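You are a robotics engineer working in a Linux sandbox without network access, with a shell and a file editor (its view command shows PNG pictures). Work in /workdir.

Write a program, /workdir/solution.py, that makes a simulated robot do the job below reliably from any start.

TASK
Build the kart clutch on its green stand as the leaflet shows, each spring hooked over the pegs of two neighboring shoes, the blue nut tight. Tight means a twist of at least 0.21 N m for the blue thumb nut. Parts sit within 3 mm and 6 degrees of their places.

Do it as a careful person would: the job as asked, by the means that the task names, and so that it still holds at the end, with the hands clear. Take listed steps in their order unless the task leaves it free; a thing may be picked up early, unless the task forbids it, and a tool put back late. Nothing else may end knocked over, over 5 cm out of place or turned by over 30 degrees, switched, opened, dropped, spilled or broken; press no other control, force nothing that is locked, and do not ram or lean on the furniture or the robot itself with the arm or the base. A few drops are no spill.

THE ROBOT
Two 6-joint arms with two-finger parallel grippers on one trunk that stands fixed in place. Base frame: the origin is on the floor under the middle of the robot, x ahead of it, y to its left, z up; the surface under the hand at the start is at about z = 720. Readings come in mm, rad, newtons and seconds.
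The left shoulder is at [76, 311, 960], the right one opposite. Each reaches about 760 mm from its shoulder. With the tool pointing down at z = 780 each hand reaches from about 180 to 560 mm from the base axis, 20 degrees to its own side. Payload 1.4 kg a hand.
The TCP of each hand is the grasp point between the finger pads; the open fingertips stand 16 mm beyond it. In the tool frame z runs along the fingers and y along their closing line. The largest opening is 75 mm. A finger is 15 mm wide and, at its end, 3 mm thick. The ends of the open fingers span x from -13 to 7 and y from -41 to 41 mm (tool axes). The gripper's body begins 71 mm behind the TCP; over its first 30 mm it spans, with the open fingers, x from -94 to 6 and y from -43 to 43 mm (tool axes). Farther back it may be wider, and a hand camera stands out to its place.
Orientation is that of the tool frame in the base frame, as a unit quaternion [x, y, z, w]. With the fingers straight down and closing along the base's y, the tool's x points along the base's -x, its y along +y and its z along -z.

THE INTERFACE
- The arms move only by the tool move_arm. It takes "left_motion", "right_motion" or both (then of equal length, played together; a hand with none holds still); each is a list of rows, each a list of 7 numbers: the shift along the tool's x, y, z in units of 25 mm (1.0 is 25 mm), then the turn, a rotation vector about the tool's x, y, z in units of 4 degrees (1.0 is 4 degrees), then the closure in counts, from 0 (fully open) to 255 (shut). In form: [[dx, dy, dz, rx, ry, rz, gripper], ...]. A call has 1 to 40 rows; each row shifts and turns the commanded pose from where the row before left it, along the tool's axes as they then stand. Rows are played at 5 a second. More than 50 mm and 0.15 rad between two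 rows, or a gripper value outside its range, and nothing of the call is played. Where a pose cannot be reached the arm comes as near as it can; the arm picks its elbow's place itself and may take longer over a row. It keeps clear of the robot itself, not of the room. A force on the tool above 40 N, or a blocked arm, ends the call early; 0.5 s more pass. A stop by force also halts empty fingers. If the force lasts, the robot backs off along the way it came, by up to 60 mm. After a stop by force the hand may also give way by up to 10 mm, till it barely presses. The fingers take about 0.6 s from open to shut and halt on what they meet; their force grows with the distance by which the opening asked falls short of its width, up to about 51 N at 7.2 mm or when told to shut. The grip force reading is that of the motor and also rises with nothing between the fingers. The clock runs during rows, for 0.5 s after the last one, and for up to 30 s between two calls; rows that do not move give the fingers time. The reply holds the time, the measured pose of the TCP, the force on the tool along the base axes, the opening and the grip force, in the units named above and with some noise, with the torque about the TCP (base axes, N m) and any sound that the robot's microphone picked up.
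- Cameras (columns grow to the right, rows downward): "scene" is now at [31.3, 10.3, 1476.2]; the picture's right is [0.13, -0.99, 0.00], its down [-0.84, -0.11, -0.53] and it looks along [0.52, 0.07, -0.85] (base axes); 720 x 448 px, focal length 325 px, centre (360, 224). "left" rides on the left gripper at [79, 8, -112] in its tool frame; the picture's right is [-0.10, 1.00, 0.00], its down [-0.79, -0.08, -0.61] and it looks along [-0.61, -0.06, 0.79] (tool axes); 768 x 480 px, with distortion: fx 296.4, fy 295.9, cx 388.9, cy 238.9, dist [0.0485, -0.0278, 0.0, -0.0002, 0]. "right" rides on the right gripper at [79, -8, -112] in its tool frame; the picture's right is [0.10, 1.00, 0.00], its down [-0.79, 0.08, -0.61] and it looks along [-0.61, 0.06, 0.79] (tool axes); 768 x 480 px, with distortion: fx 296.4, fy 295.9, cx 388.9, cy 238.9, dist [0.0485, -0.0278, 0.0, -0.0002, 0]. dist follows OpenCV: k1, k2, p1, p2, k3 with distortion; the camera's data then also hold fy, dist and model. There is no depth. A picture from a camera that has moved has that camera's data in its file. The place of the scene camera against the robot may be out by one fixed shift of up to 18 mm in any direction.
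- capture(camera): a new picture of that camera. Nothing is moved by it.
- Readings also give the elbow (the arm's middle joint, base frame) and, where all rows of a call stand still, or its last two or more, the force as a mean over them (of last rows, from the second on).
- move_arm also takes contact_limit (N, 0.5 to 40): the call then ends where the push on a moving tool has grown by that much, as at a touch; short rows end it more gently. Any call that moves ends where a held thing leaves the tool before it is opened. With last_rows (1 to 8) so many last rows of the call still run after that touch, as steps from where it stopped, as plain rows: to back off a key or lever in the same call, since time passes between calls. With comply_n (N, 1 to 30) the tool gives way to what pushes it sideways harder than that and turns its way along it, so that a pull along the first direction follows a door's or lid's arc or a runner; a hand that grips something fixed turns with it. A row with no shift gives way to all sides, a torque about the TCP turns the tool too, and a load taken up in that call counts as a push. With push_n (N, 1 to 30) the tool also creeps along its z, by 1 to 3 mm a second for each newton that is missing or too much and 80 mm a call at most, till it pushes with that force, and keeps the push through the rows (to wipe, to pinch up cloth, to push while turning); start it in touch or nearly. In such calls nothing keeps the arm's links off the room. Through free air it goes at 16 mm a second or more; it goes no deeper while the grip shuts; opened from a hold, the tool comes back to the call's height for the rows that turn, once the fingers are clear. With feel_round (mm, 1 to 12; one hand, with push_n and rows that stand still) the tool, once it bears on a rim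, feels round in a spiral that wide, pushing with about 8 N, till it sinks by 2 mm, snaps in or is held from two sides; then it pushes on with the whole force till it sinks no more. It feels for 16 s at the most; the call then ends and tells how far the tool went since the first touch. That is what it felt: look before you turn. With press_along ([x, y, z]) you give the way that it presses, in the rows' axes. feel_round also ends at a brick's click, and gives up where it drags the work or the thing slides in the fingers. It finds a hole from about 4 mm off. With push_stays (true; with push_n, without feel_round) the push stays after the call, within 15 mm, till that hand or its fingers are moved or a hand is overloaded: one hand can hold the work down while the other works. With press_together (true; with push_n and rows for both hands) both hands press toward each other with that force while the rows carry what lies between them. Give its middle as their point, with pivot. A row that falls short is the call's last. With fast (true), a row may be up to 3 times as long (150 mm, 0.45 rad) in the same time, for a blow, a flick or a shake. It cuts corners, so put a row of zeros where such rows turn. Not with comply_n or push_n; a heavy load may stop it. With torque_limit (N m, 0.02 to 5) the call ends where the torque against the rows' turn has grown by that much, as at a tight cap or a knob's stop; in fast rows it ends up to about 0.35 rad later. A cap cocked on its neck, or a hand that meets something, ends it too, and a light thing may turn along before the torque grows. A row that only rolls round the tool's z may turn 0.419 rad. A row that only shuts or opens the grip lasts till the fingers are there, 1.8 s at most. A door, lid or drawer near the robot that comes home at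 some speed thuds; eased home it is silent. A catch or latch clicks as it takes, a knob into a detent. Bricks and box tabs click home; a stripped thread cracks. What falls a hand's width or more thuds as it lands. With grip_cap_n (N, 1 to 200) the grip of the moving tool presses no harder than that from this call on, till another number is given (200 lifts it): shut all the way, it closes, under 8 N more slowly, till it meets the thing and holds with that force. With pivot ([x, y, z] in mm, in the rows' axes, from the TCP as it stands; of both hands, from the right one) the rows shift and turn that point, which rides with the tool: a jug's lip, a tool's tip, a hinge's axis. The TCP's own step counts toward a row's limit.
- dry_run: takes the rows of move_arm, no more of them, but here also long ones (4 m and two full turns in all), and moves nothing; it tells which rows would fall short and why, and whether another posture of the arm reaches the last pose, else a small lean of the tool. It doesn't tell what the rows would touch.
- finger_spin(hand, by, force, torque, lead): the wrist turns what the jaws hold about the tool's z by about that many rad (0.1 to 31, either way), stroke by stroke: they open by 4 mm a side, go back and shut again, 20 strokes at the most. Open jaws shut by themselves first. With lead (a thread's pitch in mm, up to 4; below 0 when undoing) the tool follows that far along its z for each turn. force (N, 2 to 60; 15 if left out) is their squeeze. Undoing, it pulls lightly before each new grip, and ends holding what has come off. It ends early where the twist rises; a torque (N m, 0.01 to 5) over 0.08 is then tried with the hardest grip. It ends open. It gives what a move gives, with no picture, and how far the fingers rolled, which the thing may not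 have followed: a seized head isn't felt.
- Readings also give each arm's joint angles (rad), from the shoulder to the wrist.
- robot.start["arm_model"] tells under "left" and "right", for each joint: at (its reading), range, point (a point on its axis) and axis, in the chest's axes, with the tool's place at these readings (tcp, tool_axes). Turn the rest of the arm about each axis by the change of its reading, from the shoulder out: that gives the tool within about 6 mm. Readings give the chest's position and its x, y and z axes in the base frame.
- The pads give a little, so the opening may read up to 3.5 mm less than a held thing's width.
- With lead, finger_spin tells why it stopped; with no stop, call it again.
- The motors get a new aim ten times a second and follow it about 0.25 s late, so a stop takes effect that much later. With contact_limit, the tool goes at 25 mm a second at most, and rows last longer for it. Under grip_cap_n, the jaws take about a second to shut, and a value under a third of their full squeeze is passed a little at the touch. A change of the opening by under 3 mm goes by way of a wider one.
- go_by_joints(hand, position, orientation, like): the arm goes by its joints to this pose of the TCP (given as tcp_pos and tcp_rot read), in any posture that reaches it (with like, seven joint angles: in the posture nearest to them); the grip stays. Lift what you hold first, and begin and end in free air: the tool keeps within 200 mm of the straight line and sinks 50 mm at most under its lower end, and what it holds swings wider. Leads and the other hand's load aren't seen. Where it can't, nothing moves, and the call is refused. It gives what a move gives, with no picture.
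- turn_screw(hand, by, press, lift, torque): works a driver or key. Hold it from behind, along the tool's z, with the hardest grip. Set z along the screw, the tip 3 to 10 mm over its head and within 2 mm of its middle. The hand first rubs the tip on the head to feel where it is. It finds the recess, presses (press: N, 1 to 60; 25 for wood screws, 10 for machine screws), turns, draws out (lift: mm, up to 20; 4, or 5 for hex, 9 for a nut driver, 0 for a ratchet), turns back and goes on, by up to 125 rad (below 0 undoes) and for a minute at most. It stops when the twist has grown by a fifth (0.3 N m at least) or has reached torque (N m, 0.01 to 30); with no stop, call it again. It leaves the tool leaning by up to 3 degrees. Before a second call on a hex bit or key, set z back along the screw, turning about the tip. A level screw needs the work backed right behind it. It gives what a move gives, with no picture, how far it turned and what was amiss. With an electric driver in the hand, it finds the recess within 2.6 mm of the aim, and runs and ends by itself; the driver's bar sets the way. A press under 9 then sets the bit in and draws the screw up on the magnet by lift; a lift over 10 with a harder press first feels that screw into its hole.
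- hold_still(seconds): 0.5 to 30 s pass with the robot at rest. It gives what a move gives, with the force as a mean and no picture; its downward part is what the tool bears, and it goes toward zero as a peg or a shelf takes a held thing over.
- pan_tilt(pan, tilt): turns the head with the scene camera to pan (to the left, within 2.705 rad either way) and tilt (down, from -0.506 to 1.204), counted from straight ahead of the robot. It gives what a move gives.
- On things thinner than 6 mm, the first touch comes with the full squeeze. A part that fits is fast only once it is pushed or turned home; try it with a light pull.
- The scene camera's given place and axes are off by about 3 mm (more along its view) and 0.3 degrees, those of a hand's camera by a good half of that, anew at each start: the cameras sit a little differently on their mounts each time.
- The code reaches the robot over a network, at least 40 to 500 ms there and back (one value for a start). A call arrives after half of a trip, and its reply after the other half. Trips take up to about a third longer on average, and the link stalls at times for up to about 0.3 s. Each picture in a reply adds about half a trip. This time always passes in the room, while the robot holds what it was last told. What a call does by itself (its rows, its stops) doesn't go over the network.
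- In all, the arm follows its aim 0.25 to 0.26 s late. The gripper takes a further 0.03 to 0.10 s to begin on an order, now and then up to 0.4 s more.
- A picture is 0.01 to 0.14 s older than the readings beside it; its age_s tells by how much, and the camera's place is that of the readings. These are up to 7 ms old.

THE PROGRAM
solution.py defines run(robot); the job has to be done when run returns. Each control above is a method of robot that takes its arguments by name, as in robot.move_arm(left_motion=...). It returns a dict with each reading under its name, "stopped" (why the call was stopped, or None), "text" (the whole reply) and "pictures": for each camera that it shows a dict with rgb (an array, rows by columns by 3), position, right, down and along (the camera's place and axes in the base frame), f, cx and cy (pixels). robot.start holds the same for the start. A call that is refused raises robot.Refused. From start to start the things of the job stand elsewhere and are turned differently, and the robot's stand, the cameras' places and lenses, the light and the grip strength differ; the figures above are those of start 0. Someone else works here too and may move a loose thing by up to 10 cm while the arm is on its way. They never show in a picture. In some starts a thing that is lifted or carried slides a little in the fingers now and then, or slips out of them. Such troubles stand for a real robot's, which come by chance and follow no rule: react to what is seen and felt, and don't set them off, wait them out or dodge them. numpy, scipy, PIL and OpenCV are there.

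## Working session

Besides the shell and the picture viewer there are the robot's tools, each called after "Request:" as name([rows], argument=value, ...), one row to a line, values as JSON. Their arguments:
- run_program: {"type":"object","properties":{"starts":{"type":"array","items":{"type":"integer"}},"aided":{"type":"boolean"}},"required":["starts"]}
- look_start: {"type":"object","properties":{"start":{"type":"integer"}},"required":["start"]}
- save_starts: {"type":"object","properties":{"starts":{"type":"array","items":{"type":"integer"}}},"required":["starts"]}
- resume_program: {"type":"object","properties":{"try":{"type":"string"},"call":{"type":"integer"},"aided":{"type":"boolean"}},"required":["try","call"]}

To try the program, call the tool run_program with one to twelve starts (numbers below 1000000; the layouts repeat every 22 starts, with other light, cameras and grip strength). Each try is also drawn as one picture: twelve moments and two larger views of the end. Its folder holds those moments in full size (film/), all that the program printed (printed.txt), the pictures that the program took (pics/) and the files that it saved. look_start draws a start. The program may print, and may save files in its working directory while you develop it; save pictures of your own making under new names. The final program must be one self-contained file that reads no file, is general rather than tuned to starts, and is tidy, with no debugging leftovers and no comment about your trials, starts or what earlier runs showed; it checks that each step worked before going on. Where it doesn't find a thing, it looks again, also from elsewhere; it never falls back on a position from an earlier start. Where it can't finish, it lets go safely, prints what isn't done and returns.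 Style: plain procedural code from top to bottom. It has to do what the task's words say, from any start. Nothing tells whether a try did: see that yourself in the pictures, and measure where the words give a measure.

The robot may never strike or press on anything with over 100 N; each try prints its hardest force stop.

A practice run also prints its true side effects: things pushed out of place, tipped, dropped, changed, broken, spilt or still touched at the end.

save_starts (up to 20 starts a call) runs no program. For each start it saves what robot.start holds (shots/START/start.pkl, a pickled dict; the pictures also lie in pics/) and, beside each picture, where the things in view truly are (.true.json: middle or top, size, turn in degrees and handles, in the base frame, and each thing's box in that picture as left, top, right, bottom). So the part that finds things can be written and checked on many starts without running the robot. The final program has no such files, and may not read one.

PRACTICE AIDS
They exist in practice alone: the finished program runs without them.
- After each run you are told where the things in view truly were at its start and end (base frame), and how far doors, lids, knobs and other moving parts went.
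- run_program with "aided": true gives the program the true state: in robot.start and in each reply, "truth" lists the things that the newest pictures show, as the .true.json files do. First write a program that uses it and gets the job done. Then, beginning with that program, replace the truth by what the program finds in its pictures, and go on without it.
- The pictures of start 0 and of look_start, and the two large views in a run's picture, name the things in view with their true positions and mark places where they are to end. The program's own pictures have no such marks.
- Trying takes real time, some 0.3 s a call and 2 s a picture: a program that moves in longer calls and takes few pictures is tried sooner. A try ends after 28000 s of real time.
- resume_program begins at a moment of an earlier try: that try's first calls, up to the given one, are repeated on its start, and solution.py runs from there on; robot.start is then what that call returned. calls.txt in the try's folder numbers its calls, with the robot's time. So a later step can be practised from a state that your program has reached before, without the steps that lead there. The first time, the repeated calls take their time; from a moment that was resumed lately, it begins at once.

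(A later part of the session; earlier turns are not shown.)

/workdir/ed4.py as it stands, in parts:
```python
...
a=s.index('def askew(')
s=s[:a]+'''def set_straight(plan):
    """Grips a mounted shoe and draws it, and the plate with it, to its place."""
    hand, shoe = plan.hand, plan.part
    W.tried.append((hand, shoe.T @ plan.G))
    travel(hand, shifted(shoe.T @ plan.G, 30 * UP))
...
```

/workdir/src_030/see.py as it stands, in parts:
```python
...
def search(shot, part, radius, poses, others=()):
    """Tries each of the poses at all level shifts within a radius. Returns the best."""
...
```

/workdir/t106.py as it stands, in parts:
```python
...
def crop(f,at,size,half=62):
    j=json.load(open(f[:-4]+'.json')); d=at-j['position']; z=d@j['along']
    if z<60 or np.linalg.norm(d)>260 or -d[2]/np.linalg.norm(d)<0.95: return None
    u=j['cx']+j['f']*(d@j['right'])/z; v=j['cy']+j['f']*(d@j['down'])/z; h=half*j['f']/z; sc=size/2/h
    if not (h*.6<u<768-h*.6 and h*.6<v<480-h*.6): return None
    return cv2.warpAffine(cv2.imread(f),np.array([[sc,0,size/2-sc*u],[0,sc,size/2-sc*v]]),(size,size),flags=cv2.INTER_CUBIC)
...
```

Request:
run_program(starts=[33008,33021,33003,33014])

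```text
start 33008: the program ran to its end; ended at 2216 s after 902 calls; force stops 0; side effects: none; picture: runs/034_start33008/film.png
truly, at the start (base frame, mm): black spacer middle [466.0, 275.0, 724.0], turned -160.0 degrees; drive plate middle [342.0, 151.0, 729.0], turned -151.0 degrees; clutch shoe middle [586.0, 37.0, 732.0], turned 113.0 degrees; brass weight middle [439.0, 26.0, 732.0], turned 111.0 degrees; red spring middle [409.0, -254.0, 735.0], turned -74.0 degrees; clutch shoe middle [633.0, 113.0, 732.0], turned 116.0 degrees; brass weight middle [446.0, -295.0, 736.0], turned -141.0 degrees; red spring middle [457.0, -240.0, 735.0], turned -74.0 degrees; clutch shoe middle [631.0, -45.0, 732.0], turned -88.0 degrees; brass weight middle [619.0, 185.0, 732.0], turned 105.0 degrees; red spring middle [505.0, -226.0, 735.0], turned -74.0 degrees; clutch shoe middle [726.0, -184.0, 732.0], turned 157.0 degrees; brass weight middle [488.0, 31.0, 732.0], turned -75.0 degrees; red spring middle [553.0, -212.0, 735.0], turned -74.0 degrees; bronze bush middle [529.0, 300.0, 740.0], turned -80.0 degrees; gold grease guard middle [463.0, 453.0, 725.0], turned -32.0 degrees
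truly, at the end (base frame, mm): gold grease guard middle [510.0, 150.0, 793.0], turned -66.0 degrees; clutch drum middle [510.0, 149.0, 789.0], turned -141.0 degrees; thrust washer middle [510.0, 149.0, 816.0], turned -24.0 degrees; blue thumb nut middle [510.0, 150.0, 825.0], turned 173.0 degrees
The clutch is built and the nut is tight.

start 33021: the program ran to its end; ended at 2223 s after 893 calls; force stops 0; side effects: none; picture: runs/034_start33021/film.png
truly, at the start (base frame, mm): black spacer middle [410.0, 280.0, 724.0], turned 108.0 degrees; drive plate middle [588.0, 370.0, 729.0], turned -105.0 degrees; clutch shoe middle [302.0, -132.0, 732.0], turned -170.0 degrees; brass weight middle [564.0, -260.0, 732.0], turned -21.0 degrees; red spring middle [412.0, -166.0, 735.0], turned -89.0 degrees; clutch shoe middle [587.0, 132.0, 732.0], turned 163.0 degrees; brass weight middle [456.0, -57.0, 732.0], turned -52.0 degrees; red spring middle [462.0, -165.0, 735.0], turned -89.0 degrees; clutch shoe middle [423.0, 40.0, 732.0], turned -139.0 degrees; red spring middle [512.0, -165.0, 735.0], turned -89.0 degrees; clutch shoe middle [324.0, 30.0, 732.0], turned -86.0 degrees; brass weight middle [498.0, 19.0, 732.0], turned 161.0 degrees; red spring middle [562.0, -164.0, 735.0], turned -89.0 degrees; bronze bush middle [623.0, 228.0, 740.0], turned -157.0 degrees; gold grease guard middle [436.0, 486.0, 725.0], turned -150.0 degrees; clutch drum middle [630.0, -8.0, 745.0], turned -60.0 degrees
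truly, at the end (base frame, mm): gold grease guard middle [460.0, 150.0, 793.0], turned 162.0 degrees; clutch drum middle [460.0, 150.0, 789.0], turned 24.0 degrees; thrust washer middle [461.0, 150.0, 816.0], turned -67.0 degrees; blue thumb nut middle [460.0, 150.0, 825.0], turned -59.0 degrees
The clutch is built and the nut is tight.

start 33003: the program ran to its end; ended at 1729 s after 807 calls; force stops 0; side effects: none; picture: runs/034_start33003/film.png
truly, at the start (base frame, mm): black spacer middle [611.0, 70.0, 724.0], turned -165.0 degrees; drive plate middle [314.0, 142.0, 729.0], turned 77.0 degrees; clutch shoe middle [645.0, -327.0, 732.0], turned -7.0 degrees; brass weight middle [591.0, -392.0, 732.0], turned -136.0 degrees; red spring middle [362.0, -287.0, 735.0], turned -91.0 degrees; clutch shoe middle [617.0, -153.0, 732.0], turned 160.0 degrees; brass weight middle [567.0, -98.0, 732.0], turned 19.0 degrees; red spring middle [412.0, -288.0, 735.0], turned -91.0 degrees; clutch shoe middle [510.0, 191.0, 732.0], turned -9.0 degrees; brass weight middle [501.0, -404.0, 732.0], turned 50.0 degrees; red spring middle [462.0, -289.0, 735.0], turned -91.0 degrees; clutch shoe middle [353.0, -155.0, 732.0], turned -51.0 degrees; brass weight middle [446.0, -131.0, 732.0], turned -17.0 degrees; red spring middle [512.0, -290.0, 735.0], turned -91.0 degrees; bronze bush middle [376.0, 351.0, 740.0], turned 49.0 degrees; gold grease guard middle [469.0, 475.0, 725.0], turned -69.0 degrees
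truly, at the end (base frame, mm): gold grease guard middle [460.0, 50.0, 793.0], turned -118.0 degrees; clutch drum middle [460.0, 51.0, 789.0], turned -141.0 degrees; thrust washer middle [461.0, 50.0, 816.0], turned -69.0 degrees; blue thumb nut middle [460.0, 50.0, 825.0], turned 155.0 degrees; parts board middle [437.0, -289.0, 727.0], turned -91.0 degrees
The clutch is built and the nut is tight.

start 33014: the program ran to its end; ended at 1858 s after 881 calls; force stops 0; side effects: none; picture: runs/034_start33014/film.png
truly, at the start (base frame, mm): black spacer middle [476.0, 109.0, 724.0], turned 142.0 degrees; drive plate middle [330.0, 251.0, 729.0], turned -66.0 degrees; clutch shoe middle [349.0, -195.0, 732.0], turned 153.0 degrees; brass weight middle [569.0, -286.0, 732.0], turned 112.0 degrees; red spring middle [325.0, -385.0, 735.0], turned -85.0 degrees; clutch shoe middle [542.0, -227.0, 732.0], turned 21.0 degrees; red spring middle [374.0, -381.0, 735.0], turned -85.0 degrees; clutch shoe middle [585.0, 72.0, 732.0], turned 43.0 degrees; brass weight middle [528.0, -156.0, 732.0], turned 18.0 degrees; red spring middle [424.0, -377.0, 735.0], turned -85.0 degrees; clutch shoe middle [761.0, -312.0, 732.0], turned -24.0 degrees; brass weight middle [405.0, -245.0, 732.0], turned -31.0 degrees; red spring middle [474.0, -372.0, 735.0], turned -85.0 degrees; bronze bush middle [329.0, 42.0, 740.0], turned 177.0 degrees; gold grease guard middle [585.0, 364.0, 725.0], turned 138.0 degrees; clutch drum middle [538.0, 202.0, 745.0], turned -3.0 degrees
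truly, at the end (base frame, mm): gold grease guard middle [461.0, 0.0, 793.0], turned 90.0 degrees; clutch drum middle [461.0, 0.0, 789.0], turned -36.0 degrees; thrust washer middle [460.0, 0.0, 816.0], turned -53.0 degrees; blue thumb nut middle [460.0, 0.0, 825.0], turned -133.0 degrees; parts board middle [399.0, -379.0, 727.0], turned -85.0 degrees
The clutch is built and the nut is tight.
```

```bash
cd /workdir; cmp solution.py runs/034_start33008/solution.py && echo same; grep -c "#D\|say(" solution.py; cat t106.py; cat runs/032_start220{11,13,16,17,20}/printed.txt runs/034_*/printed.txt
```

```text
same
0
import sys,json,cv2,glob,numpy as np
S={199:(460,150),200:(460,100),202:(460,0),204:(460,150),206:(510,150),208:(460,50),209:(460,50),210:(460,150),211:(460,100),214:(510,100),216:(460,100),219:(460,150)}
def crop(f,at,size,half=62):
    j=json.load(open(f[:-4]+'.json')); d=at-j['position']; z=d@j['along']
    if z<60 or np.linalg.norm(d)>260 or -d[2]/np.linalg.norm(d)<0.95: return None
    u=j['cx']+j['f']*(d@j['right'])/z; v=j['cy']+j['f']*(d@j['down'])/z; h=half*j['f']/z; sc=size/2/h
    if not (h*.6<u<768-h*.6 and h*.6<v<480-h*.6): return None
    return cv2.warpAffine(cv2.imread(f),np.array([[sc,0,size/2-sc*u],[0,sc,size/2-sc*v]]),(size,size),flags=cv2.INTER_CUBIC)
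out=[]
for n,xy in S.items():
    at=np.array([*xy,783.]); c=[]
    for f in sorted(glob.glob(f'runs/030_start{n}/pics/*t.png'),key=lambda f:int(f.split('/')[-1].split('_')[0])):
        t=crop(f,at,160,75)
        if t is None: continue
        t=t.astype(float)+8; red=((t[...,2]>1.9*t[...,1])&(t[...,2]>2*t[...,0])&(t[...,1]<1.35*t[...,0])).sum(); c.append((red,f))
    top=max(r for r,f in c); f=[f for r,f in c if r>0.8*top][-1]
    t=crop(f,at,400,70); t=(255*(t/255.)**.75).astype(np.uint8); cv2.putText(t,f'{n} '+f.split('/')[-1],(3,15),0,.5,(255,0,255),1); out.append(t)
cv2.imwrite('v/a.png',np.vstack([np.hstack(out[i:i+4]) for i in range(0,12,4)]))
The clutch is built and the nut is tight.
The clutch is built and the nut is tight.
The clutch is built and the nut is tight.
The clutch is built and the nut is tight.
The clutch is built and the nut is tight.
The clutch is built and the nut is tight.
The clutch is built and the nut is tight.
The clutch is built and the nut is tight.
The clutch is built and the nut is tight.
```

```bash
cd /workdir; python3 - <<'EOF'
import re,glob
def xy(n):
    l=[l for l in open(f'runs/031_start{n}/log.txt') if ' stand 0' in l][-1]
    x,y=[float(v) for v in re.search(r'\[([^\]]*)\]',l).group(1).split()[:2]]
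    return (460 if x<480 else 510, round(y/50)*50)
S={'032_start22011':(460,50),'032_start22013':(460,100),'032_start22016':(510,100),'032_start22017':xy(237),'032_start22020':xy(240),
   '034_start33008':(510,150),'034_start33021':(460,150),'034_start33003':(460,50),'034_start33014':(460,0)}
s=open('t106.py').read()
s=re.sub(r'S=\{.*\}','S='+repr(S),s,1).replace("runs/030_start{n}","runs/{n}").replace("out[i:i+4]) for i in range(0,12,4)","out[i:i+3]) for i in range(0,9,3)").replace("crop(f,at,400,70)","crop(f,at,480,70)")
open('t113.py','w').write(s); print(S)
EOF
timeout 150 python3 t113.py
```

```text
{'032_start22011': (460, 50), '032_start22013': (460, 100), '032_start22016': (510, 100), '032_start22017': (510, -50), '032_start22020': (460, 0), '034_start33008': (510, 150), '034_start33021': (460, 150), '034_start33003': (460, 50), '034_start33014': (460, 0)}
<stdin>:9: DeprecationWarning: 'count' is passed as positional argument
```

View /workdir/v/a.png

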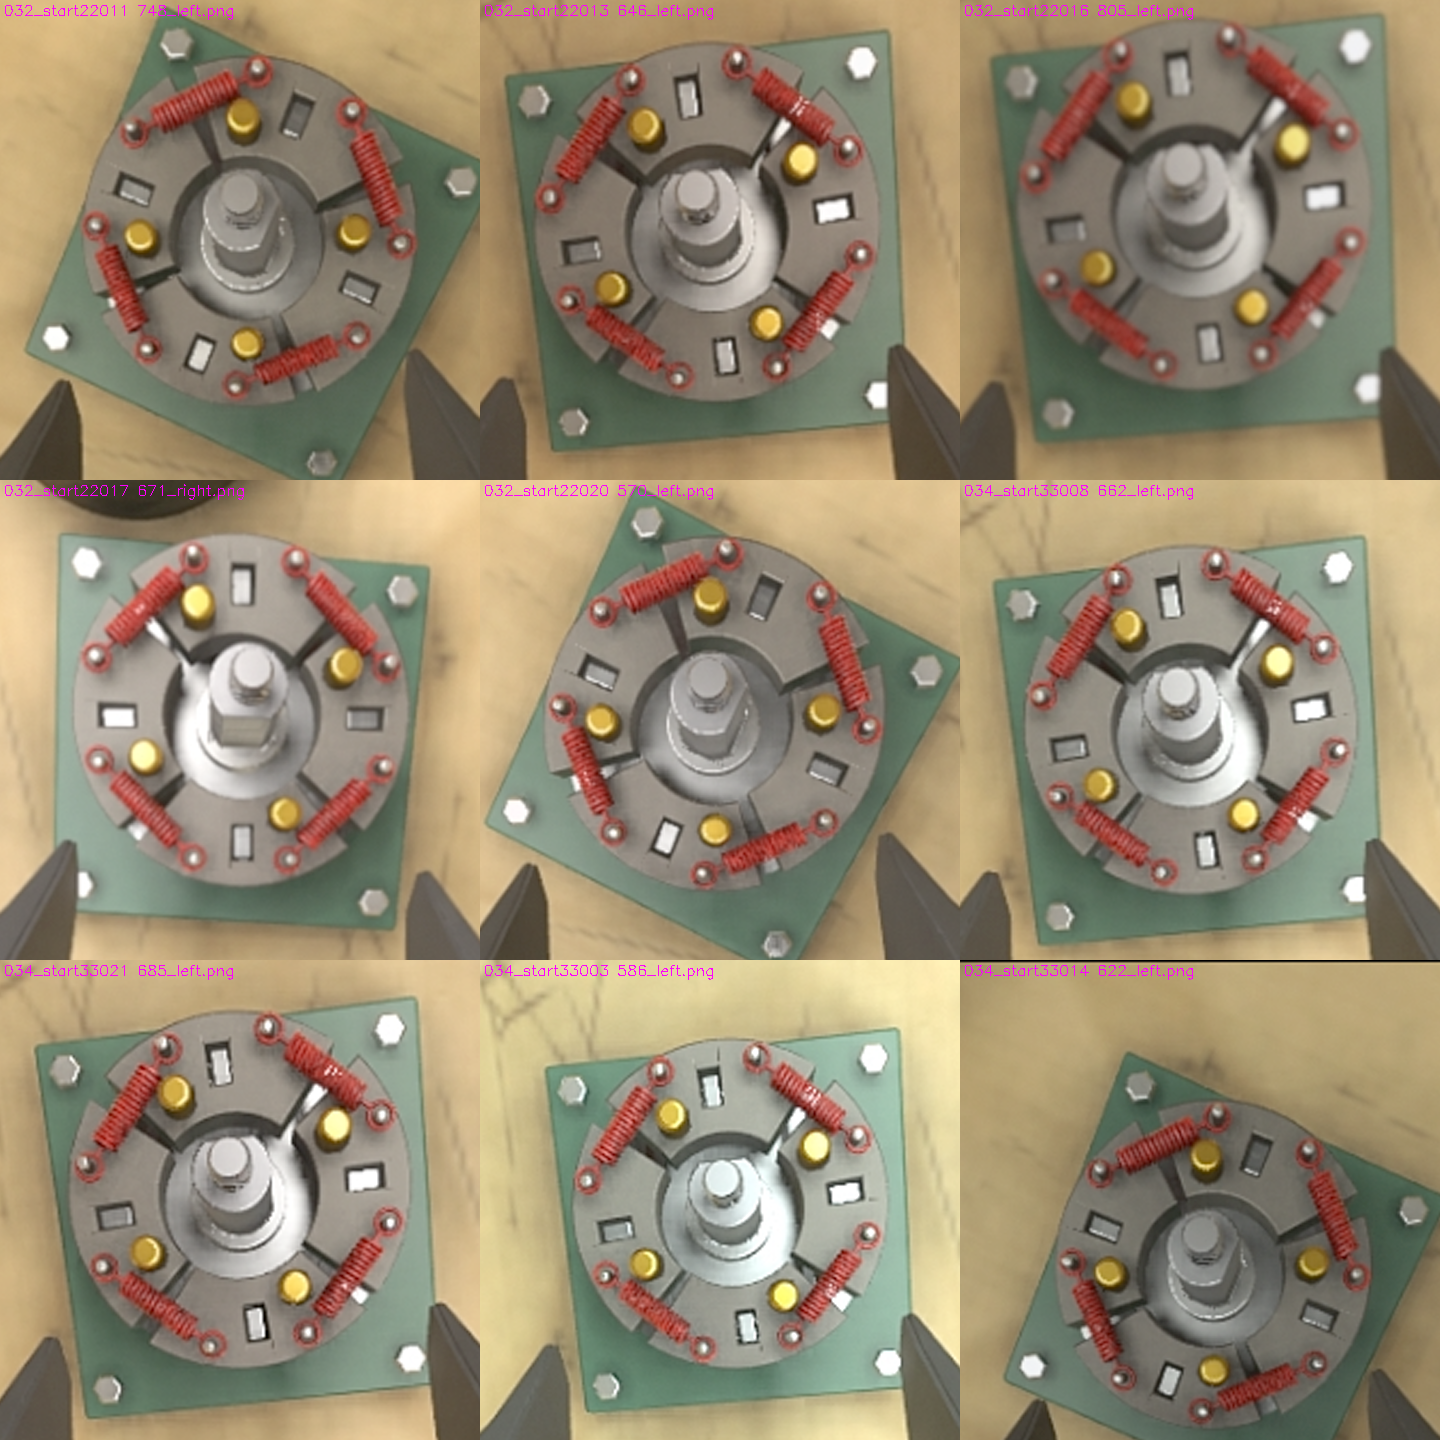

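```bash
cd /workdir; timeout 100 python3 - <<'EOF'
import glob,cv2,numpy as np
rows=[]
for d in sorted(glob.glob('runs/034_*'))+['runs/032_start220%d'%n for n in (11,13,16,17,20)]:
    fs=sorted(glob.glob(d+'/pics/*.png'),key=lambda f:int(f.split('/')[-1].split('_')[0]))
    idx=[i for i,f in enumerate(fs) if 'scene' in f and int(f.split('/')[-1].split('_')[0])>110]
    print(d,[fs[i].split('/')[-1] for i in idx])
    if '034' in d:
        for i in idx:
            t=[cv2.resize(cv2.imread(f),(256,160),interpolation=cv2.INTER_AREA) for f in fs[i-6:i+1]]
            for x,f in zip(t,fs[i-6:i+1]): cv2.putText(x,d[-5:]+' '+f.split('/')[-1][:-4],(3,13),0,.45,(255,0,255),1)
            rows.append(np.hstack(t))
cv2.imwrite('v/a.png',np.vstack(rows[:10]) if rows else np.zeros((10,10,3),np.uint8))
EOF
```

```text
runs/034_start33003 []
runs/034_start33008 []
runs/034_start33014 ['116_scene.png', '159_scene.png']
runs/034_start33021 ['151_scene.png']
runs/032_start22011 ['265_scene.png']
runs/032_start22013 []
runs/032_start22016 ['180_scene.png', '276_scene.png']
runs/032_start22017 ['127_scene.png', '155_scene.png', '416_scene.png']
runs/032_start22020 []
```

View /workdir/v/a.png

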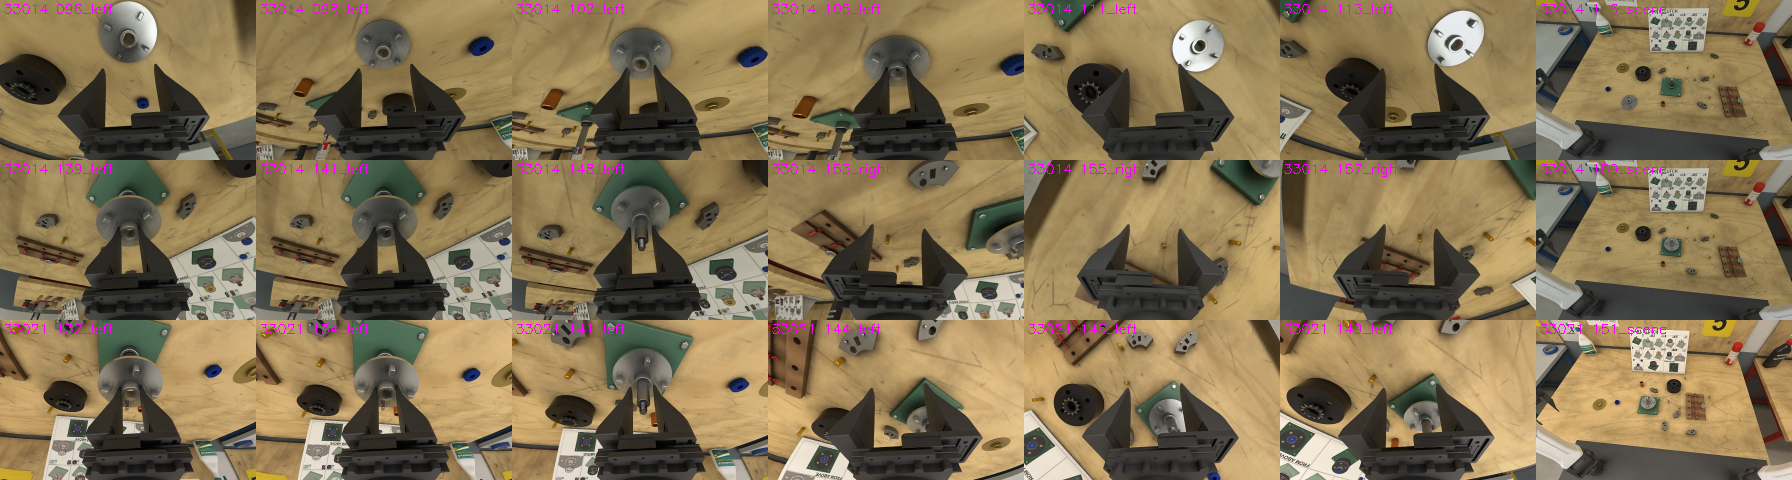

